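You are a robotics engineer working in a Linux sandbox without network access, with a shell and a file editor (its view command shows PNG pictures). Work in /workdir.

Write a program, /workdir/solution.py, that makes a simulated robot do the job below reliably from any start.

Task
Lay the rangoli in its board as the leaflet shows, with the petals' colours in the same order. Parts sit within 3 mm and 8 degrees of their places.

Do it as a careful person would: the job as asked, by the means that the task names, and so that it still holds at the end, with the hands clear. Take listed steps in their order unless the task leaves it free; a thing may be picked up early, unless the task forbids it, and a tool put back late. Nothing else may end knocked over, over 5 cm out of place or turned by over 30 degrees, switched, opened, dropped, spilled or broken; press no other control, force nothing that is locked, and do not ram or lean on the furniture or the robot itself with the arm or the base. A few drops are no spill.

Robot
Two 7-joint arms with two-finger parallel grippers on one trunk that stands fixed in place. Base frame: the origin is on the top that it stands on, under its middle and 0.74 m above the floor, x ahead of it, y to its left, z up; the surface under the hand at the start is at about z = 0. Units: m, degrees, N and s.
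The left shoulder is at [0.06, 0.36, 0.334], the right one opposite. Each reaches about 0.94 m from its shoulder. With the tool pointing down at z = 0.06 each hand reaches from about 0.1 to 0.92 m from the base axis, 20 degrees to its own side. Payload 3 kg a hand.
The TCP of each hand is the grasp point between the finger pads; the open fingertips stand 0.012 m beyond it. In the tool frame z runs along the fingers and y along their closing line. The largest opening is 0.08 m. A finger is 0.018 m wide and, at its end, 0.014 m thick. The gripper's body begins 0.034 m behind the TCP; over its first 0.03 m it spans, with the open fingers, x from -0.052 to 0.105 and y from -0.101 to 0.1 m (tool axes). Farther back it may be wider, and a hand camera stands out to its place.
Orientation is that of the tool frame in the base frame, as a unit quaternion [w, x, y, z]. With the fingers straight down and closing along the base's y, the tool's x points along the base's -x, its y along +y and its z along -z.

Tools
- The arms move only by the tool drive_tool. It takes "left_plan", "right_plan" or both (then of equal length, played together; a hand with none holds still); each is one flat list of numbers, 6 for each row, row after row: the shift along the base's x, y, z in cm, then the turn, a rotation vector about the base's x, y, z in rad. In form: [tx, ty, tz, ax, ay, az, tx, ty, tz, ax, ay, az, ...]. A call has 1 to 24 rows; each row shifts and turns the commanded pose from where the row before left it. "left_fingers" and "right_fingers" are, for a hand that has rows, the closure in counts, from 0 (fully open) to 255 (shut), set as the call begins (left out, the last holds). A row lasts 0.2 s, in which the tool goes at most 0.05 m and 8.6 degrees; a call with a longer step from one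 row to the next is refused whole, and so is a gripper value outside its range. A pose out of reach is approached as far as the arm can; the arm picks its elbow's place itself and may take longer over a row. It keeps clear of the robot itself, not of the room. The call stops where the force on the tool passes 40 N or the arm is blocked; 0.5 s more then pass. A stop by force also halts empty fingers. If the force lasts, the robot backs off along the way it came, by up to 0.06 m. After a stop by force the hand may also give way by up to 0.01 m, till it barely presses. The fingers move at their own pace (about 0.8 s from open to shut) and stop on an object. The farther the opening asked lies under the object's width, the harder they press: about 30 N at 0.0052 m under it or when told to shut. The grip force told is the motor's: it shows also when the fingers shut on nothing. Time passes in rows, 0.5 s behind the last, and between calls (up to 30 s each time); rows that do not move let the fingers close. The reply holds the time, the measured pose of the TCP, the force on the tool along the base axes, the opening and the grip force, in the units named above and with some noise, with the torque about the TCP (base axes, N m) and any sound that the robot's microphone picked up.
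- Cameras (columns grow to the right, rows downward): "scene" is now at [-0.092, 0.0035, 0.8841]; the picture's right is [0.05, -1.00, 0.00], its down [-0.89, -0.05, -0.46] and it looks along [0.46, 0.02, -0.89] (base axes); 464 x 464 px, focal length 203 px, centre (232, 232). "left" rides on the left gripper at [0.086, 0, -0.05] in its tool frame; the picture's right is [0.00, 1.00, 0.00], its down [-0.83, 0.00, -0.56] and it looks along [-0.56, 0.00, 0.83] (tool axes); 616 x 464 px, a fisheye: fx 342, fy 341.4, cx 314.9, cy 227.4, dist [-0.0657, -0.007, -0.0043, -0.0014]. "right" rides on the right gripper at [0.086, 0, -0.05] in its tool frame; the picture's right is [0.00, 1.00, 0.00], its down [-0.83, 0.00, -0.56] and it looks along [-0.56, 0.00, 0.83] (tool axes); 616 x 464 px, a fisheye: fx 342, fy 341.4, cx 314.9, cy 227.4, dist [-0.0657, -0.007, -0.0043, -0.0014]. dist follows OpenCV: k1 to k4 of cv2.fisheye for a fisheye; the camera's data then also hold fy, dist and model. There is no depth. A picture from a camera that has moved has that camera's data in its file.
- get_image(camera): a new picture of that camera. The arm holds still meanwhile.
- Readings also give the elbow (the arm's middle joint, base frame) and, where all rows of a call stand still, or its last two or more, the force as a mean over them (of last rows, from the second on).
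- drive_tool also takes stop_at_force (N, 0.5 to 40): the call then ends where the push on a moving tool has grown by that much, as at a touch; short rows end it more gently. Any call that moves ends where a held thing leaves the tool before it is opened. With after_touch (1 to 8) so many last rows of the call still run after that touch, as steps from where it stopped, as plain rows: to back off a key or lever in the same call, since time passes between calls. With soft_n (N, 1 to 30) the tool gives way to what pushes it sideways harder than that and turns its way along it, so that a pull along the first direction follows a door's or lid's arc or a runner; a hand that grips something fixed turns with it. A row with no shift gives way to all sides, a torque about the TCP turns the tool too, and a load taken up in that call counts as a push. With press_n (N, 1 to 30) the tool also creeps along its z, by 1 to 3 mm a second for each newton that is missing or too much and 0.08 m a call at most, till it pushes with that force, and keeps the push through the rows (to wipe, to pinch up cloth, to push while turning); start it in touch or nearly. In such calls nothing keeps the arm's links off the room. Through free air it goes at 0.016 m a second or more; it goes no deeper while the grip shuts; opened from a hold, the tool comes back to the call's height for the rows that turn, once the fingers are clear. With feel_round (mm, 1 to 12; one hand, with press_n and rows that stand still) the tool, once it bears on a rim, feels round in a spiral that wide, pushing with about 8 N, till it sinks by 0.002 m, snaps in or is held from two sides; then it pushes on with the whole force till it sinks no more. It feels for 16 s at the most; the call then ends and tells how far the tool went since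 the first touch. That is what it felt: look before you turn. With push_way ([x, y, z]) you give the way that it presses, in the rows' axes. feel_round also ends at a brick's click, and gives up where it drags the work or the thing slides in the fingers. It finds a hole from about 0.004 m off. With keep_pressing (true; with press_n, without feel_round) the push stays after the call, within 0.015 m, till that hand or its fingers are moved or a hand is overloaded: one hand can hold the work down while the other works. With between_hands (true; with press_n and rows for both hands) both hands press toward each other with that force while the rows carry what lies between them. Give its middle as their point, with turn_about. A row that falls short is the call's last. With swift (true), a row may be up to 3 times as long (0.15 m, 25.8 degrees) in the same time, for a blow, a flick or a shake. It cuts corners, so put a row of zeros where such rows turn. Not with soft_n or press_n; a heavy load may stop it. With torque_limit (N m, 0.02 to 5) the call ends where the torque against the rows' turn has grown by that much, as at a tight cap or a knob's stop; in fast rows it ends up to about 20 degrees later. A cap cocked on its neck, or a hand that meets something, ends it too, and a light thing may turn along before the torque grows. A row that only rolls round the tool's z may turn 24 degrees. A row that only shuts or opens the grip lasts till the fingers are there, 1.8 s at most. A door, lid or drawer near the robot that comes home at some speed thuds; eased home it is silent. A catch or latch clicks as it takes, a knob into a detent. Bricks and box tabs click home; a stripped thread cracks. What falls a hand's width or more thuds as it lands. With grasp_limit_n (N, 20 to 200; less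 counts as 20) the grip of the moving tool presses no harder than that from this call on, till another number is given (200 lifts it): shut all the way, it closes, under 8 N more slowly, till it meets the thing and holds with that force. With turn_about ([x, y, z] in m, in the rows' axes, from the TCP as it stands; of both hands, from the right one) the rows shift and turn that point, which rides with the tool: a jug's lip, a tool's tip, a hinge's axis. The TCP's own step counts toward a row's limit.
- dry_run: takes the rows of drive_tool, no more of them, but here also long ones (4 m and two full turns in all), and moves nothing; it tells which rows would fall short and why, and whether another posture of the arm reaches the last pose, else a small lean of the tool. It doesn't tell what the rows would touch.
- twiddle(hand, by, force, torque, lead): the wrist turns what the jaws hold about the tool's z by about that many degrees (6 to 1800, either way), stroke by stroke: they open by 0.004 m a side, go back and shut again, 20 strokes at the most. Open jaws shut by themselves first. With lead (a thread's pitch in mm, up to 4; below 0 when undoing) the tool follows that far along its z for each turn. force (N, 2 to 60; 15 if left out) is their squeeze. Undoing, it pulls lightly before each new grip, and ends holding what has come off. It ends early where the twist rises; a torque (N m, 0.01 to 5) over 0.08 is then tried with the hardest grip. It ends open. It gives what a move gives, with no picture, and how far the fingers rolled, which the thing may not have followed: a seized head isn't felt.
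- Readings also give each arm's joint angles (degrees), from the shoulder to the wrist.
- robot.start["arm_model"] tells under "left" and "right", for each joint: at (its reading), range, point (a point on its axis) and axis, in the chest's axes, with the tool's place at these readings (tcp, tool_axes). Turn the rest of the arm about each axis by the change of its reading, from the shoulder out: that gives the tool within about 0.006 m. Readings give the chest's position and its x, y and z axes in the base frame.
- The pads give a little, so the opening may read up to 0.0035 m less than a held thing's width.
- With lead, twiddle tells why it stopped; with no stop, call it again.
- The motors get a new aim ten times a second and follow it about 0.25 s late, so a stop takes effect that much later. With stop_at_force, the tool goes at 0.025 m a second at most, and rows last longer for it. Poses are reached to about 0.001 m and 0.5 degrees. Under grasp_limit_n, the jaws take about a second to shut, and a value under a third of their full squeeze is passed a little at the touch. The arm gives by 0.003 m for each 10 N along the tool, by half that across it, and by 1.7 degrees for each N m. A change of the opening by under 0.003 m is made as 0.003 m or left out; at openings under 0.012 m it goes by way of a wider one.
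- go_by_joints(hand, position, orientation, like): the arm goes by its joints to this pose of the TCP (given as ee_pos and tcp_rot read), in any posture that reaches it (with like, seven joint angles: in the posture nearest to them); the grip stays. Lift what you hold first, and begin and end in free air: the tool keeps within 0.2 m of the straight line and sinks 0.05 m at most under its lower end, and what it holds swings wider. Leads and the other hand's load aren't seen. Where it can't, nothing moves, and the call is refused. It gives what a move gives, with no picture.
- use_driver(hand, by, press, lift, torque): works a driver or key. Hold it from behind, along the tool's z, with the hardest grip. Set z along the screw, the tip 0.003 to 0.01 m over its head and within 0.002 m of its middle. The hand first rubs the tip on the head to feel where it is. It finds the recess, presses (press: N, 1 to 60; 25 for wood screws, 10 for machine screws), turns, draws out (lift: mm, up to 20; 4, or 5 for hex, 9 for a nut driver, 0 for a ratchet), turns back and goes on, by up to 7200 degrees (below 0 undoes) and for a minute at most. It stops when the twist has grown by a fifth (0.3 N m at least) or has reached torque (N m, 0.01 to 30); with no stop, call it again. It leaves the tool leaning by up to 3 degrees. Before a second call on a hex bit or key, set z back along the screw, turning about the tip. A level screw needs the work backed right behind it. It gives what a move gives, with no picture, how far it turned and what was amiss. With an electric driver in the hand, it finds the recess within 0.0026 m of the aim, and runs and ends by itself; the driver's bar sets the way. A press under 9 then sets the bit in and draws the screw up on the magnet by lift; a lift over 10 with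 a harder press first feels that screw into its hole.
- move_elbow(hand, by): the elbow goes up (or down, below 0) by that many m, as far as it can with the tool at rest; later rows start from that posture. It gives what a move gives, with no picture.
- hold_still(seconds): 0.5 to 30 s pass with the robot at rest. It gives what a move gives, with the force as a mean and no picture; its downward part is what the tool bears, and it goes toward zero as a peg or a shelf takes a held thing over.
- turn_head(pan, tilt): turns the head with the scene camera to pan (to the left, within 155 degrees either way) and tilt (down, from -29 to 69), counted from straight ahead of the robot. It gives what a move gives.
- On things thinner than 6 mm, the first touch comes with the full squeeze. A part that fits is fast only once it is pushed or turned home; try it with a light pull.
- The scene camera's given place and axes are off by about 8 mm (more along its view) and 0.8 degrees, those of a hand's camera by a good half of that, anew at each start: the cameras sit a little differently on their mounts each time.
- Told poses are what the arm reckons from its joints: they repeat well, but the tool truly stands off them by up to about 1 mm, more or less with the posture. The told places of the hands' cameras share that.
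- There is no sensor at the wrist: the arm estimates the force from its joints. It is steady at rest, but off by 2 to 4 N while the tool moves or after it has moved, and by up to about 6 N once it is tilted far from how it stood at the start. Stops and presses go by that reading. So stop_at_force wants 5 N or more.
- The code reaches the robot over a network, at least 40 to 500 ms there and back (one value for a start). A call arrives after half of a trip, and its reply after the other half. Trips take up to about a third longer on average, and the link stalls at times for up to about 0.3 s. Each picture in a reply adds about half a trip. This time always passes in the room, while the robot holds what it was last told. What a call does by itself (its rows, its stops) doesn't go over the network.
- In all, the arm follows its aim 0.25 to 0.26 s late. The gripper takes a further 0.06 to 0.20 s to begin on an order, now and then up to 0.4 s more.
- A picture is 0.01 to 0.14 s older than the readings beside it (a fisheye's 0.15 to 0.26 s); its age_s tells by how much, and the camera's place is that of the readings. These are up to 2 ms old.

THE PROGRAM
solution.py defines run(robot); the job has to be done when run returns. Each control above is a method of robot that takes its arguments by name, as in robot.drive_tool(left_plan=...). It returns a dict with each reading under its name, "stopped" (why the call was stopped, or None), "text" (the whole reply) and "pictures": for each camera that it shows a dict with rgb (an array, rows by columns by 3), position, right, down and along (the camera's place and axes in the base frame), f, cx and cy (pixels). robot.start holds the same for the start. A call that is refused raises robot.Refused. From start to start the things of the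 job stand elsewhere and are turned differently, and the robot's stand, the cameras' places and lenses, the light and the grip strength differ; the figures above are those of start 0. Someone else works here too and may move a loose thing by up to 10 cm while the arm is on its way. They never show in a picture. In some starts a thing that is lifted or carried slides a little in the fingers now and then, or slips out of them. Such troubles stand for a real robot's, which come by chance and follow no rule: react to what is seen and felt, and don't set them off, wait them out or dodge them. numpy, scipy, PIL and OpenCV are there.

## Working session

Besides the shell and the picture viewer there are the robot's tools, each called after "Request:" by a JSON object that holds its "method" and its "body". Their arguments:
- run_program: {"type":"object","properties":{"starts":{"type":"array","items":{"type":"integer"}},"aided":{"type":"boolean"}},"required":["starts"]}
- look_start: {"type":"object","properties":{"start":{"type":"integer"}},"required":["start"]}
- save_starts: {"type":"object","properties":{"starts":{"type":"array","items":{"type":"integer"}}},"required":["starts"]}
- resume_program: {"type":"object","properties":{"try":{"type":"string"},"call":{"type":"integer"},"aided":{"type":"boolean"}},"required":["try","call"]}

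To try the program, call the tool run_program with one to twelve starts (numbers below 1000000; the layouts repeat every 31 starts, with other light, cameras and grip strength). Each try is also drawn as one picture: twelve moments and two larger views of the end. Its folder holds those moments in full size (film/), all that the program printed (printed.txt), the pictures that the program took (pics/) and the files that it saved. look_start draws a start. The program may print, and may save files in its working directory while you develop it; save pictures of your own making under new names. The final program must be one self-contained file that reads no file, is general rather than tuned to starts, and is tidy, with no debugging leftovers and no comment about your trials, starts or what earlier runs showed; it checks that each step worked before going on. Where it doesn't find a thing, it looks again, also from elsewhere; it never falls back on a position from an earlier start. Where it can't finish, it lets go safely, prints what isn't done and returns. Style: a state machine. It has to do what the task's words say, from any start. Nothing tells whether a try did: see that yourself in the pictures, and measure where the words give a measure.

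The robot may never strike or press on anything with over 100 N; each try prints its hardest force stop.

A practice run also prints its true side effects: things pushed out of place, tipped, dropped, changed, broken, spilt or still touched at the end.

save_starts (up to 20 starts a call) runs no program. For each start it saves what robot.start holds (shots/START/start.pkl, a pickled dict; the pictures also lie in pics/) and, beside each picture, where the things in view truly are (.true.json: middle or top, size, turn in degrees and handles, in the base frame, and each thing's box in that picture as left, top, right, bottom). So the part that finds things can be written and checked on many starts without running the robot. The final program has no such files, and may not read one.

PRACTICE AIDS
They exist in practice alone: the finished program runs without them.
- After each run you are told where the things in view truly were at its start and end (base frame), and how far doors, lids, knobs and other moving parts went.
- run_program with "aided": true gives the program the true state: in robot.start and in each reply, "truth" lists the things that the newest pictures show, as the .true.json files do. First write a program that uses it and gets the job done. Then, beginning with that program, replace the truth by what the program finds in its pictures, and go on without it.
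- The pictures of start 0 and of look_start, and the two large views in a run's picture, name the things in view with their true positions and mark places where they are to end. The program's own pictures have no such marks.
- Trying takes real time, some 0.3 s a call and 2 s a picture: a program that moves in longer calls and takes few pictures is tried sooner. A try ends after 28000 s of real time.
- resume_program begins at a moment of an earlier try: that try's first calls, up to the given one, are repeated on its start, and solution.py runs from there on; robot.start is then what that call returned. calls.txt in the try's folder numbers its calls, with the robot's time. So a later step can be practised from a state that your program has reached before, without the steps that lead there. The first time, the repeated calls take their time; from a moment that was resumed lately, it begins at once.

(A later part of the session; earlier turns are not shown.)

Request:
{"method": "run_program", "body": {"starts": [1,4,11,17,18,25,28,5,9,16,23,13], "aided": true}}

```text
start 1: the program ran to its end; ended at 703 s after 436 calls; force stops 0; side effects: none; picture: runs/015_start1/film.png
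truly, at the start (base frame, m): rangoli board middle [0.313, 0.28, 0.012], turned -174.0 degrees; small yellow petal middle [0.513, 0.235, 0.01], turned -111.0 degrees; small green petal middle [0.286, 0.081, 0.01], turned -173.0 degrees; small yellow petal middle [0.316, -0.01, 0.01], turned 130.0 degrees; small green petal middle [0.086, 0.176, 0.01], turned -81.0 degrees; small yellow petal middle [0.601, -0.047, 0.01], turned 153.0 degrees; small green petal middle [0.245, -0.188, 0.01], turned 26.0 degrees; large pink petal middle [0.481, 0.605, 0.01], turned -169.0 degrees; large orange petal middle [0.269, 0.753, 0.01], turned 150.0 degrees; large blue petal middle [0.405, 0.728, 0.01], turned 38.0 degrees; large pink petal middle [0.371, 0.582, 0.01], turned -123.0 degrees; large blue petal middle [0.285, 0.576, 0.01], turned -78.0 degrees; lamp dish middle [0.387, -0.06, 0.01], turned -96.0 degrees; tea light middle [0.093, 0.037, 0.017], turned -80.0 degrees; leaflet middle [0.669, 0.25, 0.133], turned -90.0 degrees
truly, at the end (base frame, m): rangoli board middle [0.313, 0.28, 0.012], turned -174.0 degrees; small yellow petal middle [0.278, 0.328, 0.027], turned 126.0 degrees; small green petal middle [0.254, 0.273, 0.027], turned -174.0 degrees; small yellow petal middle [0.288, 0.225, 0.027], turned -115.0 degrees; small green petal middle [0.348, 0.231, 0.027], turned -54.0 degrees; small yellow petal middle [0.372, 0.285, 0.027], turned 6.0 degrees; small green petal middle [0.337, 0.334, 0.027], turned 66.0 degrees; large pink petal middle [0.323, 0.174, 0.027], turned -85.0 degrees; large orange petal middle [0.41, 0.236, 0.027], turned -24.0 degrees; large blue petal middle [0.399, 0.341, 0.027], turned 35.0 degrees; large pink petal middle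 [0.303, 0.384, 0.027], turned 95.0 degrees; large orange petal middle [0.217, 0.323, 0.027], turned 156.0 degrees; large blue petal middle [0.227, 0.219, 0.027], turned -144.0 degrees; lamp dish middle [0.313, 0.279, 0.027], turned -71.0 degrees; tea light middle [0.313, 0.278, 0.048], turned -91.0 degrees; yellow mould block middle [0.285, -0.855, 0.015], turned -90.0 degrees
The rangoli is laid
clock 702.6 calls 437 setbacks 9 736s

start 4: the program ran to its end; ended at 707 s after 487 calls; force stops 0; side effects: none; picture: runs/015_start4/film.png
truly, at the start (base frame, m): rangoli board middle [0.324, -0.114, 0.012], turned -89.0 degrees; small yellow petal middle [0.327, -0.374, 0.01], turned -133.0 degrees; small green petal middle [0.473, -0.467, 0.01], turned 128.0 degrees; small yellow petal middle [0.237, -0.435, 0.01], turned -9.0 degrees; small green petal middle [0.135, -0.484, 0.01], turned -97.0 degrees; small yellow petal middle [0.363, -0.313, 0.01], turned -160.0 degrees; small green petal middle [0.417, -0.403, 0.01], turned 32.0 degrees; large pink petal middle [0.356, 0.105, 0.01], turned -40.0 degrees; large orange petal middle [0.269, 0.169, 0.01], turned 121.0 degrees; large blue petal middle [0.161, 0.148, 0.01], turned 50.0 degrees; large pink petal middle [0.464, 0.319, 0.01], turned 161.0 degrees; large orange petal middle [0.244, 0.281, 0.01], turned -149.0 degrees; large blue petal middle [0.545, 0.2, 0.01], turned -34.0 degrees; lamp dish middle [0.46, -0.334, 0.01], turned -99.0 degrees; tea light middle [0.123, -0.25, 0.017], turned -113.0 degrees; leaflet middle [0.626, -0.137, 0.133], turned -90.0 degrees
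truly, at the end (base frame, m): rangoli board middle [0.324, -0.114, 0.012], turned -89.0 degrees; small yellow petal middle [0.326, -0.174, 0.027], turned -89.0 degrees; small green petal middle [0.323, -0.054, 0.027], turned 91.0 degrees; small yellow petal middle [0.375, -0.083, 0.027], turned 32.0 degrees; small green petal middle [0.273, -0.145, 0.027], turned -149.0 degrees; small yellow petal middle [0.272, -0.085, 0.027], turned 152.0 degrees; small green petal middle [0.377, -0.143, 0.027], turned -29.0 degrees; large pink petal middle [0.27, -0.024, 0.027], turned 121.0 degrees; large orange petal middle [0.429, -0.112, 0.027], turned 1.0 degrees; large blue petal middle [0.375, -0.021, 0.027], turned 62.0 degrees; large pink petal middle [0.379, -0.205, 0.027], turned -59.0 degrees; large orange petal middle [0.218, -0.116, 0.027], turned -178.0 degrees; large blue petal middle [0.274, -0.206, 0.027], turned -119.0 degrees; lamp dish middle [0.325, -0.114, 0.027], turned -98.0 degrees; tea light middle [0.325, -0.113, 0.048], turned 101.0 degrees
The rangoli is laid
clock 707.4 calls 488 setbacks 17 738s

start 11: the program ran to its end; ended at 648 s after 353 calls; force stops 0; side effects: none; picture: runs/015_start11/film.png
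truly, at the start (base frame, m): rangoli board middle [0.385, -0.065, 0.012], turned -88.0 degrees; small yellow petal middle [0.098, -0.243, 0.01], turned -162.0 degrees; small green petal middle [0.265, -0.37, 0.01], turned 21.0 degrees; small yellow petal middle [0.62, -0.325, 0.01], turned -106.0 degrees; small green petal middle [0.431, -0.434, 0.01], turned -61.0 degrees; small yellow petal middle [0.344, -0.31, 0.01], turned -119.0 degrees; small green petal middle [0.267, -0.273, 0.01], turned 138.0 degrees; large pink petal middle [0.515, 0.2, 0.01], turned -46.0 degrees; large orange petal middle [0.288, 0.354, 0.01], turned -76.0 degrees; large blue petal middle [0.289, 0.235, 0.01], turned 64.0 degrees; large pink petal middle [0.206, 0.304, 0.01], turned -133.0 degrees; large orange petal middle [0.192, 0.163, 0.01], turned -177.0 degrees; large blue petal middle [0.117, 0.006, 0.01], turned 85.0 degrees; lamp dish middle [0.459, -0.304, 0.01], turned 99.0 degrees; tea light middle [0.436, -0.506, 0.017], turned 39.0 degrees; leaflet middle [0.674, -0.046, 0.133], turned -88.0 degrees
truly, at the end (base frame, m): rangoli board middle [0.384, -0.064, 0.012], turned -88.0 degrees; small yellow petal middle [0.331, -0.036, 0.027], turned 153.0 degrees; small green petal middle [0.381, -0.005, 0.027], turned 91.0 degrees; small yellow petal middle [0.433, -0.032, 0.027], turned 32.0 degrees; small green petal middle [0.436, -0.091, 0.027], turned -29.0 degrees; small yellow petal middle [0.386, -0.124, 0.027], turned -88.0 degrees; small green petal middle [0.334, -0.096, 0.027], turned -148.0 degrees; large pink petal middle [0.44, -0.153, 0.027], turned -57.0 degrees; large orange petal middle [0.278, -0.069, 0.027], turned -178.0 degrees; large blue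 petal middle [0.433, 0.029, 0.027], turned 62.0 degrees; large pink petal middle [0.327, 0.025, 0.027], turned 123.0 degrees; large orange petal middle [0.49, -0.06, 0.027], turned 3.0 degrees; large blue petal middle [0.335, -0.157, 0.027], turned -118.0 degrees; lamp dish middle [0.383, -0.063, 0.027], turned 111.0 degrees; tea light middle [0.383, -0.063, 0.048], turned 106.0 degrees; blue mould cover middle [0.285, -1.07, 0.011], turned -90.0 degrees
The rangoli is laid
clock 647.5 calls 354 setbacks 4 607s

start 17: the program ran to its end; ended at 681 s after 415 calls; force stops 0; side effects: none; picture: runs/015_start17/film.png
truly, at the start (base frame, m): rangoli board middle [0.365, -0.25, 0.012], turned -90.0 degrees; small yellow petal middle [0.236, -0.703, 0.01], turned 145.0 degrees; small green petal middle [0.14, -0.529, 0.01], turned 55.0 degrees; small yellow petal middle [0.285, -0.461, 0.01], turned 19.0 degrees; small green petal middle [0.596, -0.544, 0.01], turned 172.0 degrees; small yellow petal middle [0.149, -0.263, 0.01], turned -12.0 degrees; small green petal middle [0.287, -0.534, 0.01], turned -13.0 degrees; large pink petal middle [0.538, -0.007, 0.01], turned -82.0 degrees; large orange petal middle [0.273, 0.053, 0.01], turned 98.0 degrees; large blue petal middle [0.369, 0.286, 0.01], turned 172.0 degrees; large pink petal middle [0.101, 0.008, 0.01], turned -147.0 degrees; large orange petal middle [0.365, -0.039, 0.01], turned -26.0 degrees; large blue petal middle [0.609, 0.143, 0.01], turned -83.0 degrees; lamp dish middle [0.503, -0.463, 0.01], turned 136.0 degrees; tea light middle [0.388, -0.505, 0.017], turned 52.0 degrees; leaflet middle [0.681, -0.27, 0.133], turned -89.0 degrees
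truly, at the end (base frame, m): rangoli board middle [0.365, -0.25, 0.012], turned -90.0 degrees; small yellow petal middle [0.416, -0.22, 0.027], turned 30.0 degrees; small green petal middle [0.365, -0.19, 0.027], turned 91.0 degrees; small yellow petal middle [0.314, -0.221, 0.027], turned 150.0 degrees; small green petal middle [0.313, -0.279, 0.027], turned -149.0 degrees; small yellow petal middle [0.365, -0.309, 0.027], turned -91.0 degrees; small green petal middle [0.416, -0.279, 0.027], turned -30.0 degrees; large pink petal middle [0.313, -0.159, 0.027], turned 120.0 degrees; large orange petal middle [0.259, -0.25, 0.027], turned -180.0 degrees; large blue petal middle [0.312, -0.342, 0.027], turned -120.0 degrees; large pink petal middle [0.418, -0.342, 0.027], turned -60.0 degrees; large orange petal middle [0.471, -0.25, 0.027], turned 0.0 degrees; large blue petal middle [0.418, -0.158, 0.027], turned 59.0 degrees; lamp dish middle [0.366, -0.251, 0.027], turned 174.0 degrees; tea light middle [0.366, -0.25, 0.048], turned 26.0 degrees
The rangoli is laid
clock 680.9 calls 416 setbacks 11 698s

start 18: the program ran to its end; ended at 1010 s after 582 calls; force stops 0; side effects: none; picture: runs/015_start18/film.png
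truly, at the start (base frame, m): rangoli board middle [0.326, -0.22, 0.012], turned 90.0 degrees; small yellow petal middle [0.104, -0.569, 0.01], turned 105.0 degrees; small green petal middle [0.336, -0.524, 0.01], turned -126.0 degrees; small yellow petal middle [0.282, -0.516, 0.01], turned 94.0 degrees; small green petal middle [0.227, -0.566, 0.01], turned -128.0 degrees; small yellow petal middle [0.435, -0.534, 0.01], turned -86.0 degrees; small green petal middle [0.404, -0.415, 0.01], turned -35.0 degrees; large pink petal middle [0.542, 0.155, 0.01], turned -65.0 degrees; large orange petal middle [0.14, 0.008, 0.01], turned 66.0 degrees; large blue petal middle [0.123, 0.166, 0.01], turned 135.0 degrees; large pink petal middle [0.302, 0.057, 0.01], turned 129.0 degrees; large orange petal middle [0.47, 0.097, 0.01], turned 92.0 degrees; large blue petal middle [0.504, 0.0, 0.01], turned -18.0 degrees; lamp dish middle [0.567, -0.571, 0.01], turned 144.0 degrees; tea light middle [0.529, -0.648, 0.017], turned 3.0 degrees; leaflet middle [0.67, -0.205, 0.133], turned -94.0 degrees
truly, at the end (base frame, m): rangoli board middle [0.326, -0.22, 0.012], turned 90.0 degrees; small yellow petal middle [0.326, -0.28, 0.027], turned -90.0 degrees; small green petal middle [0.327, -0.161, 0.027], turned 90.0 degrees; small yellow petal middle [0.274, -0.191, 0.027], turned 150.0 degrees; small green petal middle [0.275, -0.249, 0.027], turned -152.0 degrees; small yellow petal middle [0.379, -0.19, 0.027], turned 30.0 degrees; small green petal middle [0.378, -0.25, 0.027], turned -30.0 degrees; large pink petal middle [0.542, 0.155, 0.01], turned -65.0 degrees; large orange petal middle [0.14, 0.008, 0.01], turned 66.0 degrees; large blue petal middle [0.123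, 0.166, 0.01], turned 135.0 degrees; large pink petal middle [0.274, -0.128, 0.027], turned 120.0 degrees; large orange petal middle [0.432, -0.221, 0.027], turned 0.0 degrees; large blue petal middle [0.379, -0.129, 0.027], turned 61.0 degrees; lamp dish middle [0.325, -0.22, 0.027], turned -171.0 degrees; tea light middle [0.325, -0.22, 0.048], turned 76.0 degrees
Not laid: orange large petal at -150 degrees, blue large petal at -90 degrees, pink large petal at -30 degrees
clock 1010.4 calls 583 setbacks 18 1015s

start 25: the program ran to its end; ended at 746 s after 415 calls; force stops 0; side effects: none; picture: runs/015_start25/film.png
truly, at the start (base frame, m): rangoli board middle [0.329, 0.249, 0.012], turned 88.0 degrees; small yellow petal middle [0.27, -0.083, 0.01], turned 112.0 degrees; small green petal middle [0.561, -0.043, 0.01], turned 112.0 degrees; small yellow petal middle [0.197, 0.048, 0.01], turned -21.0 degrees; small green petal middle [0.462, 0.018, 0.01], turned -30.0 degrees; small yellow petal middle [0.429, -0.195, 0.01], turned -62.0 degrees; small green petal middle [0.488, -0.159, 0.01], turned -41.0 degrees; large pink petal middle [0.408, 0.482, 0.01], turned 167.0 degrees; large orange petal middle [0.289, 0.506, 0.01], turned 80.0 degrees; large blue petal middle [0.153, 0.74, 0.01], turned 93.0 degrees; large pink petal middle [0.483, 0.637, 0.01], turned 161.0 degrees; large orange petal middle [0.22, 0.487, 0.01], turned -96.0 degrees; large blue petal middle [0.264, 0.659, 0.01], turned -111.0 degrees; lamp dish middle [0.369, -0.098, 0.01], turned 37.0 degrees; tea light middle [0.177, -0.017, 0.017], turned -21.0 degrees; leaflet middle [0.633, 0.332, 0.133], turned -88.0 degrees
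truly, at the end (base frame, m): rangoli board middle [0.329, 0.249, 0.012], turned 88.0 degrees; small yellow petal middle [0.278, 0.281, 0.027], turned 148.0 degrees; small green petal middle [0.277, 0.222, 0.027], turned -152.0 degrees; small yellow petal middle [0.327, 0.19, 0.027], turned -92.0 degrees; small green petal middle [0.379, 0.217, 0.027], turned -32.0 degrees; small yellow petal middle [0.382, 0.277, 0.027], turned 27.0 degrees; small green petal middle [0.331, 0.309, 0.027], turned 88.0 degrees; large pink petal middle [0.28, 0.342, 0.027], turned 118.0 degrees; large orange petal middle [0.435, 0.245, 0.027], turned -3.0 degrees; large blue petal middle [0.385, 0.339, 0.027], turned 58.0 degrees; large pink petal middle [0.378, 0.156, 0.027], turned -62.0 degrees; large orange petal middle [0.224, 0.253, 0.027], turned 178.0 degrees; large blue petal middle [0.273, 0.16, 0.027], turned -122.0 degrees; lamp dish middle [0.329, 0.249, 0.027], turned 63.0 degrees; tea light middle [0.33, 0.249, 0.048], turned -6.0 degrees; yellow mould block middle [0.285, -0.855, 0.015], turned -90.0 degrees
The rangoli is laid
clock 745.5 calls 416 setbacks 8 706s

start 28: the program ran to its end; ended at 823 s after 550 calls; force stops 0; side effects: none; picture: runs/015_start28/film.png
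truly, at the start (base frame, m): rangoli board middle [0.345, -0.088, 0.012], turned -102.0 degrees; small yellow petal middle [0.29, -0.457, 0.01], turned -80.0 degrees; small green petal middle [0.094, -0.214, 0.01], turned 110.0 degrees; small yellow petal middle [0.407, -0.451, 0.01], turned 132.0 degrees; small green petal middle [0.363, -0.324, 0.01], turned -117.0 degrees; small yellow petal middle [0.218, -0.313, 0.01], turned 145.0 degrees; small green petal middle [0.414, -0.345, 0.01], turned 84.0 degrees; large pink petal middle [0.603, 0.208, 0.01], turned -5.0 degrees; large orange petal middle [0.307, 0.248, 0.01], turned 29.0 degrees; large blue petal middle [0.459, 0.15, 0.01], turned 171.0 degrees; large pink petal middle [0.437, 0.381, 0.01], turned -35.0 degrees; large orange petal middle [0.347, 0.459, 0.01], turned 166.0 degrees; large blue petal middle [0.077, 0.117, 0.01], turned 5.0 degrees; lamp dish middle [0.186, -0.469, 0.01], turned 115.0 degrees; tea light middle [0.485, -0.413, 0.017], turned -158.0 degrees; leaflet middle [0.653, -0.051, 0.133], turned -94.0 degrees
truly, at the end (base frame, m): rangoli board middle [0.345, -0.088, 0.012], turned -102.0 degrees; small yellow petal middle [0.337, 0.145, 0.01], turned 20.0 degrees; small green petal middle [0.288, -0.107, 0.027], turned -163.0 degrees; small yellow petal middle [0.301, -0.048, 0.027], turned 139.0 degrees; small green petal middle [0.389, -0.127, 0.027], turned -42.0 degrees; small yellow petal middle [0.218, -0.313, 0.01], turned 145.0 degrees; small green petal middle [0.357, -0.03, 0.027], turned 79.0 degrees; large pink petal middle [0.603, 0.208, 0.01], turned -5.0 degrees; large orange petal middle [0.307, 0.248, 0.01], turned 29.0 degrees; large blue petal middle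 [0.459, 0.15, 0.01], turned 171.0 degrees; large pink petal middle [0.437, 0.381, 0.01], turned -35.0 degrees; large orange petal middle [0.347, 0.459, 0.01], turned 166.0 degrees; large blue petal middle [0.077, 0.117, 0.01], turned 5.0 degrees; lamp dish middle [0.345, -0.087, 0.027], turned -109.0 degrees; tea light middle [0.346, -0.087, 0.048], turned -114.0 degrees; blue mould cover middle [0.285, -1.07, 0.011], turned -90.0 degrees
Not laid: yellow small petal at 60 degrees, yellow small petal at -60 degrees, orange large petal at 30 degrees, blue large petal at 90 degrees, pink large petal at 150 degrees, orange large petal at -150 degrees, blue large petal at -90 degrees, pink large petal at -30 degrees
clock 822.9 calls 551 setbacks 41 883s

start 5: the program ran to its end; ended at 574 s after 344 calls; force stops 0; side effects: none; picture: runs/015_start5/film.png
truly, at the start (base frame, m): rangoli board middle [0.365, -0.25, 0.012], turned -90.0 degrees; small yellow petal middle [0.376, -0.68, 0.01], turned -167.0 degrees; small green petal middle [0.399, -0.479, 0.01], turned 97.0 degrees; small yellow petal middle [0.366, -0.549, 0.01], turned -65.0 degrees; small green petal middle [0.116, -0.621, 0.01], turned 30.0 degrees; small yellow petal middle [0.302, -0.503, 0.01], turned 154.0 degrees; small green petal middle [0.191, -0.623, 0.01], turned -3.0 degrees; large pink petal middle [0.294, 0.11, 0.01], turned 171.0 degrees; large orange petal middle [0.273, -0.032, 0.01], turned 65.0 degrees; large blue petal middle [0.154, 0.025, 0.01], turned -139.0 degrees; large pink petal middle [0.576, 0.078, 0.01], turned -96.0 degrees; large orange petal middle [0.439, 0.134, 0.01], turned 153.0 degrees; large blue petal middle [0.369, -0.004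, 0.01], turned -43.0 degrees; lamp dish middle [0.446, -0.607, 0.01], turned -68.0 degrees; tea light middle [0.613, -0.49, 0.017], turned 147.0 degrees; leaflet middle [0.681, -0.204, 0.133], turned -88.0 degrees
truly, at the end (base frame, m): rangoli board middle [0.365, -0.25, 0.012], turned -90.0 degrees; small yellow petal middle [0.417, -0.22, 0.027], turned 29.0 degrees; small green petal middle [0.365, -0.191, 0.027], turned 90.0 degrees; small yellow petal middle [0.365, -0.31, 0.027], turned -91.0 degrees; small green petal middle [0.417, -0.28, 0.027], turned -30.0 degrees; small yellow petal middle [0.313, -0.22, 0.027], turned 151.0 degrees; small green petal middle [0.314, -0.28, 0.027], turned -149.0 degrees; large pink petal middle [0.418, -0.342, 0.027], turned -60.0 degrees; large orange petal middle [0.472, -0.25, 0.027], turned 0.0 degrees; large blue petal middle [0.312, -0.341, 0.027], turned -121.0 degrees; large pink petal middle [0.312, -0.159, 0.027], turned 120.0 degrees; large orange petal middle [0.26, -0.25, 0.027], turned 179.0 degrees; large blue petal middle [0.417, -0.159, 0.027], turned 61.0 degrees; lamp dish middle [0.365, -0.251, 0.027], turned -35.0 degrees; tea light middle [0.365, -0.252, 0.048], turned 138.0 degrees
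The rangoli is laid
clock 574.0 calls 345 setbacks 4 580s

start 9: the program ran to its end; ended at 703 s after 351 calls; force stops 0; side effects: none; picture: runs/015_start9/film.png
truly, at the start (base frame, m): rangoli board middle [0.365, -0.25, 0.012], turned -90.0 degrees; small yellow petal middle [0.277, -0.476, 0.01], turned -134.0 degrees; small green petal middle [0.166, -0.205, 0.01], turned 157.0 degrees; small yellow petal middle [0.527, -0.529, 0.01], turned -60.0 degrees; small green petal middle [0.34, -0.598, 0.01], turned 21.0 degrees; small yellow petal middle [0.106, -0.539, 0.01], turned -88.0 degrees; small green petal middle [0.456, -0.536, 0.01], turned -41.0 degrees; large pink petal middle [0.117, -0.048, 0.01], turned -127.0 degrees; large orange petal middle [0.315, -0.047, 0.01], turned 152.0 degrees; large blue petal middle [0.369, 0.063, 0.01], turned -106.0 degrees; large pink petal middle [0.523, 0.13, 0.01], turned -140.0 degrees; large orange petal middle [0.305, 0.131, 0.01], turned 86.0 degrees; large blue petal middle [0.479, 0.008, 0.01], turned 71.0 degrees; lamp dish middle [0.386, -0.742, 0.01], turned 14.0 degrees; tea light middle [0.38, -0.516, 0.017], turned -158.0 degrees; leaflet middle [0.667, -0.179, 0.133], turned -87.0 degrees
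truly, at the end (base frame, m): rangoli board middle [0.365, -0.25, 0.012], turned -90.0 degrees; small yellow petal middle [0.314, -0.22, 0.027], turned 150.0 degrees; small green petal middle [0.314, -0.28, 0.027], turned -149.0 degrees; small yellow petal middle [0.415, -0.22, 0.027], turned 32.0 degrees; small green petal middle [0.416, -0.279, 0.027], turned -30.0 degrees; small yellow petal middle [0.364, -0.308, 0.027], turned -90.0 degrees; small green petal middle [0.365, -0.191, 0.027], turned 90.0 degrees; large pink petal middle [0.418, -0.342, 0.027], turned -60.0 degrees; large orange petal middle [0.471, -0.25, 0.027], turned 1.0 degrees; large blue petal middle [0.312, -0.342, 0.027], turned -120.0 degrees; large pink petal middle [0.312, -0.159, 0.027], turned 120.0 degrees; large orange petal middle [0.259, -0.25, 0.027], turned -179.0 degrees; large blue petal middle [0.418, -0.159, 0.027], turned 60.0 degrees; lamp dish middle [0.364, -0.25, 0.027], turned 58.0 degrees; tea light middle [0.364, -0.25, 0.048], turned -153.0 degrees
The rangoli is laid
clock 702.4 calls 352 setbacks 4 676s

start 16: the program ran to its end; ended at 718 s after 367 calls; force stops 0; side effects: none; picture: runs/015_start16/film.png
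truly, at the start (base frame, m): rangoli board middle [0.344, -0.253, 0.012], turned -87.0 degrees; small yellow petal middle [0.292, -0.648, 0.01], turned 87.0 degrees; small green petal middle [0.267, -0.459, 0.01], turned -143.0 degrees; small yellow petal middle [0.355, -0.728, 0.01], turned -42.0 degrees; small green petal middle [0.506, -0.506, 0.01], turned -142.0 degrees; small yellow petal middle [0.373, -0.464, 0.01], turned 35.0 degrees; small green petal middle [0.129, -0.627, 0.01], turned 52.0 degrees; large pink petal middle [0.285, -0.009, 0.01], turned -81.0 degrees; large orange petal middle [0.394, 0.261, 0.01], turned 60.0 degrees; large blue petal middle [0.128, 0.079, 0.01], turned 0.0 degrees; large pink petal middle [0.476, -0.009, 0.01], turned 75.0 degrees; large orange petal middle [0.389, 0.055, 0.01], turned 92.0 degrees; large blue petal middle [0.314, 0.143, 0.01], turned -64.0 degrees; lamp dish middle [0.458, -0.578, 0.01], turned 99.0 degrees; tea light middle [0.284, -0.573, 0.017], turned 83.0 degrees; leaflet middle [0.666, -0.252, 0.133], turned -94.0 degrees
truly, at the end (base frame, m): rangoli board middle [0.344, -0.253, 0.012], turned -87.0 degrees; small yellow petal middle [0.291, -0.225, 0.027], turned 154.0 degrees; small green petal middle [0.341, -0.194, 0.027], turned 93.0 degrees; small yellow petal middle [0.394, -0.221, 0.027], turned 33.0 degrees; small green petal middle [0.398, -0.28, 0.027], turned -28.0 degrees; small yellow petal middle [0.347, -0.312, 0.027], turned -88.0 degrees; small green petal middle [0.293, -0.285, 0.027], turned -145.0 degrees; large pink petal middle [0.287, -0.164, 0.027], turned 123.0 degrees; large orange petal middle [0.238, -0.258, 0.027], turned -178.0 degrees; large blue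 petal middle [0.393, -0.158, 0.027], turned 63.0 degrees; large pink petal middle [0.401, -0.342, 0.027], turned -57.0 degrees; large orange petal middle [0.45, -0.248, 0.027], turned 3.0 degrees; large blue petal middle [0.295, -0.347, 0.027], turned -117.0 degrees; lamp dish middle [0.345, -0.252, 0.027], turned 131.0 degrees; tea light middle [0.345, -0.253, 0.048], turned -174.0 degrees
The rangoli is laid
clock 717.5 calls 368 setbacks 6 731s

start 23: the program ran to its end; ended at 962 s after 594 calls; force stops 0; side effects: none; picture: runs/015_start23/film.png
truly, at the start (base frame, m): rangoli board middle [0.323, -0.245, 0.012], turned 89.0 degrees; small yellow petal middle [0.469, -0.648, 0.01], turned 20.0 degrees; small green petal middle [0.361, -0.498, 0.01], turned -86.0 degrees; small yellow petal middle [0.468, -0.46, 0.01], turned 178.0 degrees; small green petal middle [0.261, -0.584, 0.01], turned 98.0 degrees; small yellow petal middle [0.365, -0.608, 0.01], turned -16.0 degrees; small green petal middle [0.281, -0.669, 0.01], turned -125.0 degrees; large pink petal middle [0.098, -0.038, 0.01], turned -171.0 degrees; large orange petal middle [0.42, 0.007, 0.01], turned 37.0 degrees; large blue petal middle [0.561, 0.025, 0.01], turned 138.0 degrees; large pink petal middle [0.438, 0.154, 0.01], turned -102.0 degrees; large orange petal middle [0.304, 0.24, 0.01], turned 29.0 degrees; large blue petal middle [0.259, 0.147, 0.01], turned -39.0 degrees; lamp dish middle [0.072, -0.536, 0.01], turned -2.0 degrees; tea light middle [0.303, -0.458, 0.017], turned -51.0 degrees; leaflet middle [0.656, -0.25, 0.133], turned -91.0 degrees
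truly, at the end (base frame, m): rangoli board middle [0.323, -0.245, 0.012], turned 89.0 degrees; small yellow petal middle [0.375, -0.216, 0.027], turned 31.0 degrees; small green petal middle [0.374, -0.275, 0.027], turned -31.0 degrees; small yellow petal middle [0.273, -0.214, 0.027], turned 150.0 degrees; small green petal middle [0.264, -0.029, 0.01], turned -152.0 degrees; small yellow petal middle [0.323, -0.304, 0.027], turned -90.0 degrees; small green petal middle [0.324, -0.185, 0.027], turned 89.0 degrees; large pink petal middle [0.098, -0.038, 0.01], turned -171.0 degrees; large orange petal middle [0.42, 0.007, 0.01], turned 37.0 degrees; large blue petal middle [0.561, 0.025, 0.01], turned 138.0 degrees; large pink petal middle [0.438, 0.154, 0.01], turned -102.0 degrees; large orange petal middle [0.304, 0.24, 0.01], turned 29.0 degrees; large blue petal middle [0.259, 0.147, 0.01], turned -39.0 degrees; lamp dish middle [0.324, -0.244, 0.027], turned -103.0 degrees; tea light middle [0.323, -0.245, 0.048], turned -170.0 degrees
Not laid: green small petal at -120 degrees, orange large petal at 30 degrees, blue large petal at 90 degrees, pink large petal at 150 degrees, orange large petal at -150 degrees, blue large petal at -90 degrees, pink large petal at -30 degrees
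clock 962.1 calls 595 setbacks 41 1034s

start 13: the program ran to its end; ended at 1273 s after 712 calls; force stops 0; side effects: rangoli light broken; picture: runs/015_start13/film.png
truly, at the start (base frame, m): rangoli board middle [0.357, -0.234, 0.012], turned -95.0 degrees; small yellow petal middle [0.245, -0.578, 0.01], turned 48.0 degrees; small green petal middle [0.429, -0.461, 0.01], turned 55.0 degrees; small yellow petal middle [0.493, -0.442, 0.01], turned -114.0 degrees; small green petal middle [0.418, -0.587, 0.01], turned 10.0 degrees; small yellow petal middle [0.473, -0.672, 0.01], turned -121.0 degrees; small green petal middle [0.321, -0.743, 0.01], turned -39.0 degrees; large pink petal middle [0.159, 0.208, 0.01], turned -1.0 degrees; large orange petal middle [0.513, 0.147, 0.01], turned 37.0 degrees; large blue petal middle [0.354, -0.004, 0.01], turned 33.0 degrees; large pink petal middle [0.271, 0.107, 0.01], turned -55.0 degrees; large orange petal middle [0.54, 0.009, 0.01], turned 61.0 degrees; large blue petal middle [0.175, 0.042, 0.01], turned -133.0 degrees; lamp dish middle [0.22, -0.475, 0.01], turned -31.0 degrees; tea light middle [0.118, -0.624, 0.017], turned -180.0 degrees; leaflet middle [0.661, -0.309, 0.133], turned -95.0 degrees
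truly, at the end (base frame, m): rangoli board middle [0.357, -0.234, 0.012], turned -95.0 degrees; small yellow petal middle [0.308, -0.199, 0.027], turned 144.0 degrees; small green petal middle [0.362, -0.175, 0.027], turned 85.0 degrees; small yellow petal middle [0.351, -0.294, 0.027], turned -96.0 degrees; small green petal middle [0.406, -0.268, 0.027], turned -34.0 degrees; small yellow petal middle [0.411, -0.209, 0.027], turned 24.0 degrees; small green petal middle [0.303, -0.259, 0.027], turned -156.0 degrees; large pink petal middle [0.312, -0.138, 0.027], turned 115.0 degrees; large orange petal middle [0.251, -0.225, 0.027], turned 175.0 degrees; large blue petal middle [0.418, -0.147, 0.027], turned 54.0 degrees; large pink petal middle [0.401, -0.329, 0.027], turned -64.0 degrees; large orange petal middle [0.463, -0.243, 0.027], turned -6.0 degrees; large blue petal middle [0.296, -0.32, 0.027], turned -126.0 degrees; lamp dish middle [0.357, -0.234, 0.027], turned -28.0 degrees; tea light middle [0.358, -0.231, 0.048], turned 140.0 degrees
Not laid: white tea light in the middle
clock 1272.6 calls 713 setbacks 41 1252s
```

```bash
cd /workdir && cat > dev_show.sh <<'E'
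grep -v -E "seen-true|held-true|     down|^Laid|mounts|To be laid|leaflet's|posture off|stand_back|find_board|calibrate|read_leaflet" runs/$1/out.txt | sed 's/it found no way there; nothing moved/noway/; s/  */ /g; s/\. / /g' | cut -c1-${2:-190}
E
sed -n 1,75p runs/015_start13/out.txt | sed 's/  */ /g; s/\. / /g' | cut -c1-200
```

```text
[0] 0s stand_back
[5] 5s find_board
[6] 6s calibrate
 mounts [array([-1 , -0.4, -7.2]), array([-0.2, -0.1, 1.1])] board [ 0.358 -0.235]
[23] 32s read_leaflet
The leaflet's petals, anticlockwise: green, yellow, green, yellow, green, yellow, orange, blue, pink, orange, blue, pink
[25] 34s survey
To be laid: green small petal, green small petal, yellow small petal, yellow small petal, red lamp dish, white tea light, green small petal, yellow small petal, orange large petal, blue large petal, b
 mug [0.676 0.286 0.081] bare 257 parts 14
[84] 182s red lamp dish [ 0.22 -0.476] right -> red lamp dish in the middle tilt 15 [ -50 15 -10 157 -146 -23 -172.]
 seen-true [ 0.4 -1.6 0 ] 
 STOPPED drive_tool stopped in row 3 (right hand): the held thing left the tool; the commanded 
[95] 196s dropped
The red lamp dish has slipped out of the fingers
[97] 197s search
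[110] 209s red lamp dish [ 0.223 -0.476] right -> red lamp dish in the middle tilt 15 [-18 15 6 157 148 -22 -12.]
 seen-true [ 0.2 -0.3 0 ] 
 REFUSED go_by_joints right [ 0.432 -0.381 0.081] [ 1 7 5 159 71 7 -96.] it found no way there; nothing moved
 posture off by 15 [ 24 -1 -0 160 -3 36 -184.] [8.9, -1.3, 14.5, 160.2, -2.1, 35.9, -184.5]
 held-true [ 0.9 -0.3 1 ] lean 0.8 target-nominal [ 0.5 -0 0 ]
 SLID [0.8 0.4 1.4] [-0.6 -0.8 -0.2]
 down [ 0.1 -0.4 0 ] [0.2, 1.2, -0.9]
Laid: the red lamp dish in the middle
[129] 261s white tea light [ 0.119 -0.626] right -> [ 0.448 -0.022] tilt 0 [ -48 18 -39 150 -144 -19 -150.]
 seen-true [ 0.2 -1.2 0 ] 
 down [0.2 0.1 0.6] [0.7, 0.3, 0.1]
The white tea light has been set aside for a better grip
[146] 295s white tea light [ 0.449 -0.022] left -> white tea light in the middle tilt 0 [ 45 25 -0 128 0 27 -46.]
 posture off by 10 [ 33 -2 -39 123 -12 49 -101.] [23.0, -1.7, -29.5, 123.1, -11.7, 48.9, -101.1]
 seen-true [ 1.4 -0.9 -0 ] 
 held-true [ 0.5 -3.2 -0.9] lean 2.4 target-nominal [-0.5 -0.6 0.1]
 SLID [-0.2 0.7 1 ] [-0.1 2.1 0.9]
 down [0.7 0.5 0.3] [1.1, 0.4, 1.0]
Laid: the white tea light in the middle
[164] 325s yellow small petal [ 0.474 -0.672] right -> yellow small petal at 60 degrees tilt 0 [-36 23 -1 133 1 24 -96.]
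 seen-true [ 1.1 -0.3 0 ] -0.1
 posture off by 8 [ 14 2 9 160 -1 18 -181.] [5.6, 2.1, 17.1, 160.1, -1.7, 17.8, -180.7]
 held-true [ 1 -0.2 0.8] 0.8 lean 1.5 target-nominal [ 0.1 -0.3 0.2]
 SLID [ 1 1.9 -0.5] [-1.4 0.3 1.4]
 STOPPED drive_tool stopped in row 11 (right hand): the force on the tool changed by as much as
 down [-0.1 0.2 0.4] [-1.1, 1.2, -0.6]
Laid: the yellow small petal at 60 degrees
[183] 354s green small petal [ 0.418 -0.588] right -> green small petal at 0 degrees tilt 0 [-34 13 1 152 -0 16 -43.]
 seen-true [ 0.3 -1 0 ] 0.1
 held-true [ 0.5 -0.1 0.6] -1.1 lean 0.7 target-nominal [-0.3 0.1 0.4]
 SLID [ 0.5 0.9 -0.4] [0.8 0.8 0.2]
 STOPPED drive_tool stopped in row 11 (right hand): the force on the tool changed by as much as
 down [0.3 0.3 0.4] [-0.4, 1.2, 0.1]
Laid: the green small petal at 0 degrees
[199] 379s green small petal [ 0.43 -0.461] right -> green small petal at 120 degrees tilt 0 [-14 9 -1 159 1 13 -72.]
 seen-true [ 0.8 -0.6 0 ] -0.1
 held-true [ 0.3 -0.8 0.2] 0.0 lean 0.7 target-nominal [-0.2 -0.3 0 ]
 SLID [0.7 0.2 0.2] [ 0.3 0.3 -0.3]
 STOPPED drive_tool stopped in row 11 (right hand): the force on the tool changed by as much as
 down [-0.3 -0.2 -0.3] [0.5, 1.2, -2.9]
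Laid: the green small petal at 120 degrees
[215] 403s white tea light [ 0.359 -0.231] left -> white tea light in the middle tilt 5 [ 67 39 -3 97 -2 49 -30.]
The white tea light has to be taken in another way
[220] 413s green small petal [ 0.322 -0.744] right -> green small petal at -120 degrees tilt 15 [-76 18 18 152 1 -3 -22.]
 seen-true [ 0.8 -0.3 0 ] 0.7
 REFUSED go_by_joints right [ 0.309 -0.258 0.1 ] [ -87 38 94 165 -55 53 -144.] it found no way there; nothing moved
 REFUSED go_by_joints right [ 0.309 -0.258 0.1 ] [ -87 38 94 165 -55 53 -144.] it found no way there; nothing moved
 REFUSED go_by_joints right [ 0.309 -0.258 0.1 ] [ -87 38 94 165 -55 53 -144.] it found no way there; nothing moved
 held-true [ 0.2 -0.4 0.5] 0.4 lean 1.9 target-nominal [ 0 0.2 -0.1]
 SLID [ 1.1 0.8 -0.4] [-0.2 -1.9 0 ]
 down [ 0 -0.3 0.1] [-0.5, 0.1, 1.4]
Laid: the green small petal at -120 degrees
[252] 459s white tea light [ 0.358 -0.232] left -> white tea light in the middle tilt 6 [59 38 3 99 5 45 23.]
The white tea light has to be taken in another way
[257] 468s white tea light [ 0.36 -0.232] left -> white tea light in the middle tilt 2 [63 38 -0 99 -1 45 72.]
The white tea light has to be taken in another way
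[259] 473s white tea light [ 0.36 -0.231] left -> white tea light in the middle tilt 1 [ 62 37 1 100 0 44 -34.]
The white tea light has to be taken in another way
[261] 483s yellow small petal [ 0.246 -0.579] right -> [ 0.248 -0.042] tilt 0 [ -21 20 -39 147 -143 -21 40.]
 seen-true [ 0.5 -1 0 ] -0.3
```

```bash
cd /workdir && sh dev_show.sh 015_start28 | head -50; echo; sh dev_show.sh 015_start23 | sed -n 8,50p
```

```text
[25] 34s survey
 mug [0.676 0.484 0.081] bare 266 parts 14
[84] 174s red lamp dish [ 0.186 -0.469] right -> red lamp dish in the middle tilt 15 [ -44 14 -20 161 -147 -22 -4.]
 REFUSED go_by_joints right [ 0.391 -0.352 0.085] [ 6 1 -12 165 -76 12 -86.] noway
 STOPPED drive_tool stopped in row 11 (right hand): the force on the tool changed by as much as
The red lamp dish has caught on something
 STOPPED drive_tool stopped in row 11 (right hand): the force on the tool changed by as much as
The red lamp dish has caught on something
[112] 217s divert
The red lamp dish has been set aside for a better grip
[119] 234s red lamp dish [0.277 0.127] right -> red lamp dish in the middle tilt 0 [ 67 24 -1 130 1 26 -175.]
 SLID [ 0 -0.6 0.3] [-0.5 0.1 -0.2]
[134] 260s white tea light [ 0.486 -0.412] right -> white tea light in the middle tilt 0 [ -6 13 -1 150 1 17 -174.]
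[155] 290s yellow small petal [ 0.408 -0.451] right -> yellow small petal at 180 degrees tilt 0 [ -15 7 -0 162 0 11 -148.]
[172] 315s green small petal [ 0.415 -0.345] right -> green small petal at 120 degrees tilt 0 [ 2 6 -1 164 0 10 -79.]
 SLID [-0.2 0.8 -0.1] [-0.1 -0.1 0.1]
[187] 336s green small petal [ 0.364 -0.323] left -> green small petal at 0 degrees tilt 0 [ 66 54 -1 74 1 51 -52.]
The green small petal has slid in the fingers
 SLID [ 2.4 -0.3 2.4] [-0 7.1 -0.1]
[201] 356s divert
The green small petal has been set aside for a better grip
[208] 368s green small petal [0.338 0.145] left -> green small petal at 0 degrees tilt 0 [ 38 5 -0 165 0 10 -2.]
[223] 390s green small petal [ 0.094 -0.214] left -> green small petal at -120 degrees tilt 15 [ 91 28 -6 131 -9 7 24.]
 SLID [-1 -1 0.2] [-6.4 -1 -1.7]
 STOPPED drive_tool stopped in row 11 (left hand): the force on the tool changed by as much as 
The green small petal has caught on something
[247] 426s yellow small petal [ 0.292 -0.456] right -> yellow small petal at 60 degrees tilt 0 [ 4 14 -33 153 -152 -17 -154.]
 REFUSED go_by_joints right [ 0.475 -0.262 0.086] [ 23 12 -19 151 -74 2 -68.] noway
 REFUSED go_by_joints right [ 0.475 -0.262 0.086] [ 23 12 -19 151 -74 2 -68.] noway
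 SLID [ 3.1 -2.2 -1.8] [15 1.7 0.6]
 STOPPED drive_tool stopped in row 7 (right hand): the force on the tool changed by as much as 
The yellow small petal has caught on something
 SLID [-1.1 0.4 0.5] [ 0.9 -2.3 -0.5]
 STOPPED drive_tool stopped in row 7 (right hand): the force on the tool changed by as much as 
The yellow small petal has caught on something
[275] 467s divert
The yellow small petal has been set aside for a better grip
[282] 476s yellow small petal [0.337 0.145] right -> yellow small petal at 60 degrees tilt 0 [ 61 29 1 122 -1 29 41.]
The yellow small petal has slid in the fingers
 SLID [ 1.6 -0.4 -1.8] [ 6.2 -1.3 -0.3]
[292] 489s divert
The yellow small petal has been set aside for a better grip
[299] 499s yellow small petal [0.336 0.145] right -> yellow small petal at 60 degrees tilt 0 [ 60 29 1 122 -1 29 44.]
 SLID [ 1.5 -1.6 -1.1] [ 6.9 -1.8 -0.9]
 STOPPED drive_tool stopped in row 10 (right hand): the force on the tool changed by as much as
The yellow small petal has caught on something
The yellow small petal has slid in the fingers
 SLID [-1.3 0.1 -1.3] [ 0.1 -3.4 0.3]
[315] 521s divert
The yellow small petal has been set aside for a better grip

The white tea light has been set aside for a better grip
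[141] 320s white tea light [0.483 0.069] left -> white tea light in the middle tilt 0 [ 36 22 -1 134 1 24 -54.]
 SLID [0.6 0.1 0.6] [ 0.1 -0.5 1.3]
[161] 352s yellow small petal [ 0.47 -0.649] right -> yellow small petal at 60 degrees tilt 0 [-34 21 -1 137 1 22 -55.]
 SLID [ 0.5 -0.7 0.2] [ 0.8 0.3 -0.1]
[178] 380s green small petal [ 0.361 -0.498] right -> green small petal at 0 degrees tilt 15 [-13 5 -11 161 34 26 29.]
 SLID [ 0.4 -0.3 -0.4] [-0.2 0.2 -0.7]
[193] 405s green small petal [ 0.282 -0.67 ] right -> green small petal at 120 degrees tilt 0 [-52 9 -1 159 1 12 71.]
 SLID [ 1.3 -0.8 0 ] [0 0.4 0.1]
[210] 433s yellow small petal [ 0.365 -0.609] right -> yellow small petal at -60 degrees tilt 0 [-40 9 0 157 -0 13 -24.]
 REFUSED go_by_joints right [ 0.323 -0.3 0.1 ] [-25 13 45 149 157 -23 -49.] noway
 REFUSED go_by_joints right [ 0.323 -0.3 0.1 ] [-25 13 45 149 157 -23 -49.] noway
[230] 461s yellow small petal [ 0.469 -0.461] right -> yellow small petal at 180 degrees tilt 15 [-30 15 15 158 -0 -7 -15.]
 REFUSED go_by_joints right [ 0.277 -0.217 0.1 ] [ 80 9 -23 157 141 -19 -54.] noway
 SLID [-0.5 -0 0.2] [-0.4 -0.5 -1.3]
 STOPPED drive_tool stopped in row 11 (right hand): the force on the tool changed by as much as
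The yellow small petal has caught on something
 STOPPED drive_tool stopped in row 11 (right hand): the force on the tool changed by as much as
The yellow small petal has caught on something
[252] 496s divert
 REFUSED go_by_joints right [0.208 0.067 0.1 ] [127 19 -50 144 0 29 108.] noway
 REFUSED go_by_joints right [0.298 0.004 0.098] [ 98 13 -29 151 67 5 32.] noway
The yellow small petal has been set aside for a better grip
[263] 511s yellow small petal [0.204 0.07 ] left -> yellow small petal at 180 degrees tilt 15 [ 54 5 8 160 14 29 -163.]
[283] 549s green small petal [ 0.262 -0.585] right -> [ 0.263 -0.03 ] tilt 15 [ -44 3 -6 163 19 27 -164.]
The green small petal has been set aside for a better grip
[299] 575s green small petal [ 0.263 -0.031] left -> green small petal at -120 degrees tilt 0 [ 63 15 -1 148 1 17 -110.]
The green small petal has caught on something
 STOPPED drive_tool stopped in row 11 (left hand): the force on the tool changed by as much as 
The green small petal has caught on something
[321] 608s divert
The green small petal has been set aside for a better grip
[328] 617s green small petal [ 0.264 -0.03 ] left -> green small petal at -120 degrees tilt 0 [ 62 15 -1 148 0 17 -96.]
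 SLID [ 1.1 0.7 -0.7] [-3.8 -1 0.5]
The green small petal has caught on something
 SLID [-2.1 0.8 -1.2] [-6.3 -5.5 0.6]
The green small petal has caught on something
[346] 650s divert
 STOPPED drive_tool stopped in row 14 (left hand): the force on the tool changed by as much as 
The green small petal has been set aside for a better grip
[354] 664s green small petal [ 0.263 -0.031] left -> green small petal at -120 degrees tilt 0 [ 61 15 1 148 -1 17 -90.]
 SLID [ 0.3 0.2 -0.7] [-3.5 -0.5 0.3]
 STOPPED drive_tool stopped in row 11 (left hand): the force on the tool changed by as much as 
```

```bash
cd /workdir && grep -h -E "held-true|     down|SLID|^\[[0-9]+\] [0-9]+s (y|g|r|w|b|p|o).* ->|caught|slid" runs/015_start28/out.txt | sed 's/  */ /g; s/\. / /g' | cut -c1-110 | sed -n '1,10p;22,60p'; echo; grep -h -E "held-true|     down|SLID|^\[[0-9]+\] [0-9]+s (y|g|r|w|b|p|o).* ->|caught|slid" runs/015_start23/out.txt | sed 's/  */ /g; s/\. / /g' | cut -c1-110 | sed -n '26,62p'
```

```text
[84] 174s red lamp dish [ 0.186 -0.469] right -> red lamp dish in the middle tilt 15 [ -44 14 -20 161 -147 -22
 held-true [-0.7 0.5 0.5] lean 0.2 target-nominal [-0.1 -0 0.4]
The red lamp dish has caught on something
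 down [-0.1 0.4 61.2] [0.2, -0.7, -0.4]
 held-true [-1.5 -0.3 0.6] lean 0.1 target-nominal [ 0.2 -0.1 0.2]
The red lamp dish has caught on something
 down [ 0.2 0.6 62.1] [-0.6, -1.9, 0.6]
 down [0.7 0.5 0.5] [-0.1, -0.8, 4.5]
[119] 234s red lamp dish [0.277 0.127] right -> red lamp dish in the middle tilt 0 [ 67 24 -1 130 1 26 -175.]
 held-true [-1.1 0.4 -0.2] lean 0.4 target-nominal [-0.5 -0 0.3]
 down [-0.1 0.3 0.5] [-1.0, -0.3, 0.8]
[187] 336s green small petal [ 0.364 -0.323] left -> green small petal at 0 degrees tilt 0 [ 66 54 -1 74 1 51 
The green small petal has slid in the fingers
 held-true [-0.9 1.9 2.6] -0.2 lean 7.5 target-nominal [-1.7 1.9 -2.5]
 SLID [ 2.4 -0.3 2.4] [-0 7.1 -0.1]
 down [-0.4 -0.3 1.1] [-1.0, -0.4, 1.2]
[208] 368s green small petal [0.338 0.145] left -> green small petal at 0 degrees tilt 0 [ 38 5 -0 165 0 10 -2
 held-true [1.7 0.6 0.5] 0.3 lean 0.1 target-nominal [ 0.8 -1.2 0.5]
 down [-0.2 -0 0.2] [-0.8, -0.3, 0.2]
[223] 390s green small petal [ 0.094 -0.214] left -> green small petal at -120 degrees tilt 15 [ 91 28 -6 131 
 held-true [0.8 1.1 0 ] 1.5 lean 0.7 target-nominal [ 0.4 -1 0.3]
 SLID [-1 -1 0.2] [-6.4 -1 -1.7]
The green small petal has caught on something
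 down [-0.8 2.7 62.1] [-0.1, -0.8, 0.0]
 held-true [0.3 0.7 0.3] 1.7 lean 0.9 target-nominal [ 0.6 -1.3 0.3]
 down [0.5 0.7 0.3] [0.2, -0.5, 0.7]
[247] 426s yellow small petal [ 0.292 -0.456] right -> yellow small petal at 60 degrees tilt 0 [ 4 14 -33 153 
 held-true [-2.1 -2.5 7.5] -14.8 lean 2.2 target-nominal [-0.2 -0.4 0.4]
 SLID [ 3.1 -2.2 -1.8] [15 1.7 0.6]
The yellow small petal has caught on something
 down [-0.6 -1.1 63.7] [0.1, -0.4, 0.6]
 held-true [-1.5 -2.6 2.6] -16.7 lean 0.7 target-nominal [-0.1 -0.2 0.4]
 SLID [-1.1 0.4 0.5] [ 0.9 -2.3 -0.5]
The yellow small petal has caught on something
 down [-1.1 -2.5 64.3] [-1.4, -0.6, 0.5]
 down [0.3 0.3 1.1] [0.6, -1.9, 3.9]
[282] 476s yellow small petal [0.337 0.145] right -> yellow small petal at 60 degrees tilt 0 [ 61 29 1 122 -1 
The yellow small petal has slid in the fingers
 held-true [-0.9 -0.4 1.3] -5.8 lean 1.3 target-nominal [-1.3 -1.3 2.2]
 SLID [ 1.6 -0.4 -1.8] [ 6.2 -1.3 -0.3]
 down [-0 -0.1 -0.1] [0.7, -0.1, 0.6]
[299] 499s yellow small petal [0.336 0.145] right -> yellow small petal at 60 degrees tilt 0 [ 60 29 1 122 -1 
 held-true [-0.9 -0.2 2.3] -7.2 lean 2.0 target-nominal [ 0.2 -0.2 0.4]
 SLID [ 1.5 -1.6 -1.1] [ 6.9 -1.8 -0.9]
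The yellow small petal has caught on something
 down [-2.4 -1.7 63.9] [-0.4, 1.2, -0.3]
The yellow small petal has slid in the fingers
 held-true [0.8 0 3.6] -7.3 lean 5.2 target-nominal [1.4 0.6 1.8]
 SLID [-1.3 0.1 -1.3] [ 0.1 -3.4 0.3]

 down [ 0.2 -0.1 -0.4] [-0.3, -0.8, 0.4]
[230] 461s yellow small petal [ 0.469 -0.461] right -> yellow small petal at 180 degrees tilt 15 [-30 15 15 15
 held-true [-2.8 0.5 0.7] -3.0 lean 4.5 target-nominal [-0.6 -0.2 0.3]
 SLID [-0.5 -0 0.2] [-0.4 -0.5 -1.3]
The yellow small petal has caught on something
 down [-0.2 -1.1 61.7] [1.9, 0.2, 0.6]
 held-true [-3.2 0.6 0.6] -3.2 lean 4.5 target-nominal [-0.8 -0.1 0.3]
The yellow small petal has caught on something
 down [-1.6 -0.8 61.5] [1.6, -2.0, -1.9]
 down [0.1 0.2 0.3] [1.8, -0.3, -0.1]
[263] 511s yellow small petal [0.204 0.07 ] left -> yellow small petal at 180 degrees tilt 15 [ 54 5 8 160 14 
 held-true [ 0.3 -1.3 -0.5] -0.6 lean 0.1 target-nominal [-0.4 -0.6 -0.2]
 down [ 0.7 -0.1 0.1] [-0.3, -1.0, 0.2]
[283] 549s green small petal [ 0.262 -0.585] right -> [ 0.263 -0.03 ] tilt 15 [ -44 3 -6 163 19 27 -164.]
 down [ 0.2 -0.1 0.2] [1.4, -0.1, 1.2]
[299] 575s green small petal [ 0.263 -0.031] left -> green small petal at -120 degrees tilt 0 [ 63 15 -1 148 1
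 held-true [ 0.3 -2.8 0.7] 5.7 lean 0.2 target-nominal [-0.4 -1 0.3]
The green small petal has caught on something
 down [ 0.7 0.7 62.2] [-0.2, -1.8, -1.3]
 held-true [-0 -2.6 0.5] 5.1 lean 0.3 target-nominal [-0.4 -1 0 ]
The green small petal has caught on something
 down [-0.1 0.8 63.3] [-0.8, -1.5, -2.1]
 down [ 0.2 -0.3 0.3] [-0.4, -0.3, 4.2]
[328] 617s green small petal [ 0.264 -0.03 ] left -> green small petal at -120 degrees tilt 0 [ 62 15 -1 148 0
 held-true [ 0.6 -1.5 0.9] 3.9 lean 0.9 target-nominal [-0.4 -0.9 0.1]
 SLID [ 1.1 0.7 -0.7] [-3.8 -1 0.5]
The green small petal has caught on something
 down [ 1.9 0.5 63.2] [-0.8, -2.2, -1.4]
 held-true [ 0.4 -2.7 2.7] 9.4 lean 6.6 target-nominal [-0.5 -0.8 0.5]
 SLID [-2.1 0.8 -1.2] [-6.3 -5.5 0.6]
The green small petal has caught on something
 down [ 1.3 0.2 63.9] [-0.8, -0.7, -1.3]
 down [-0.1 -0.5 1.5] [-0.7, -0.9, 1.0]
[354] 664s green small petal [ 0.263 -0.031] left -> green small petal at -120 degrees tilt 0 [ 61 15 1 148 -1
 held-true [ 0.7 -1.8 1.1] 3.6 lean 0.8 target-nominal [-0.5 -0.8 0.2]
 SLID [ 0.3 0.2 -0.7] [-3.5 -0.5 0.3]
The green small petal has caught on something
```

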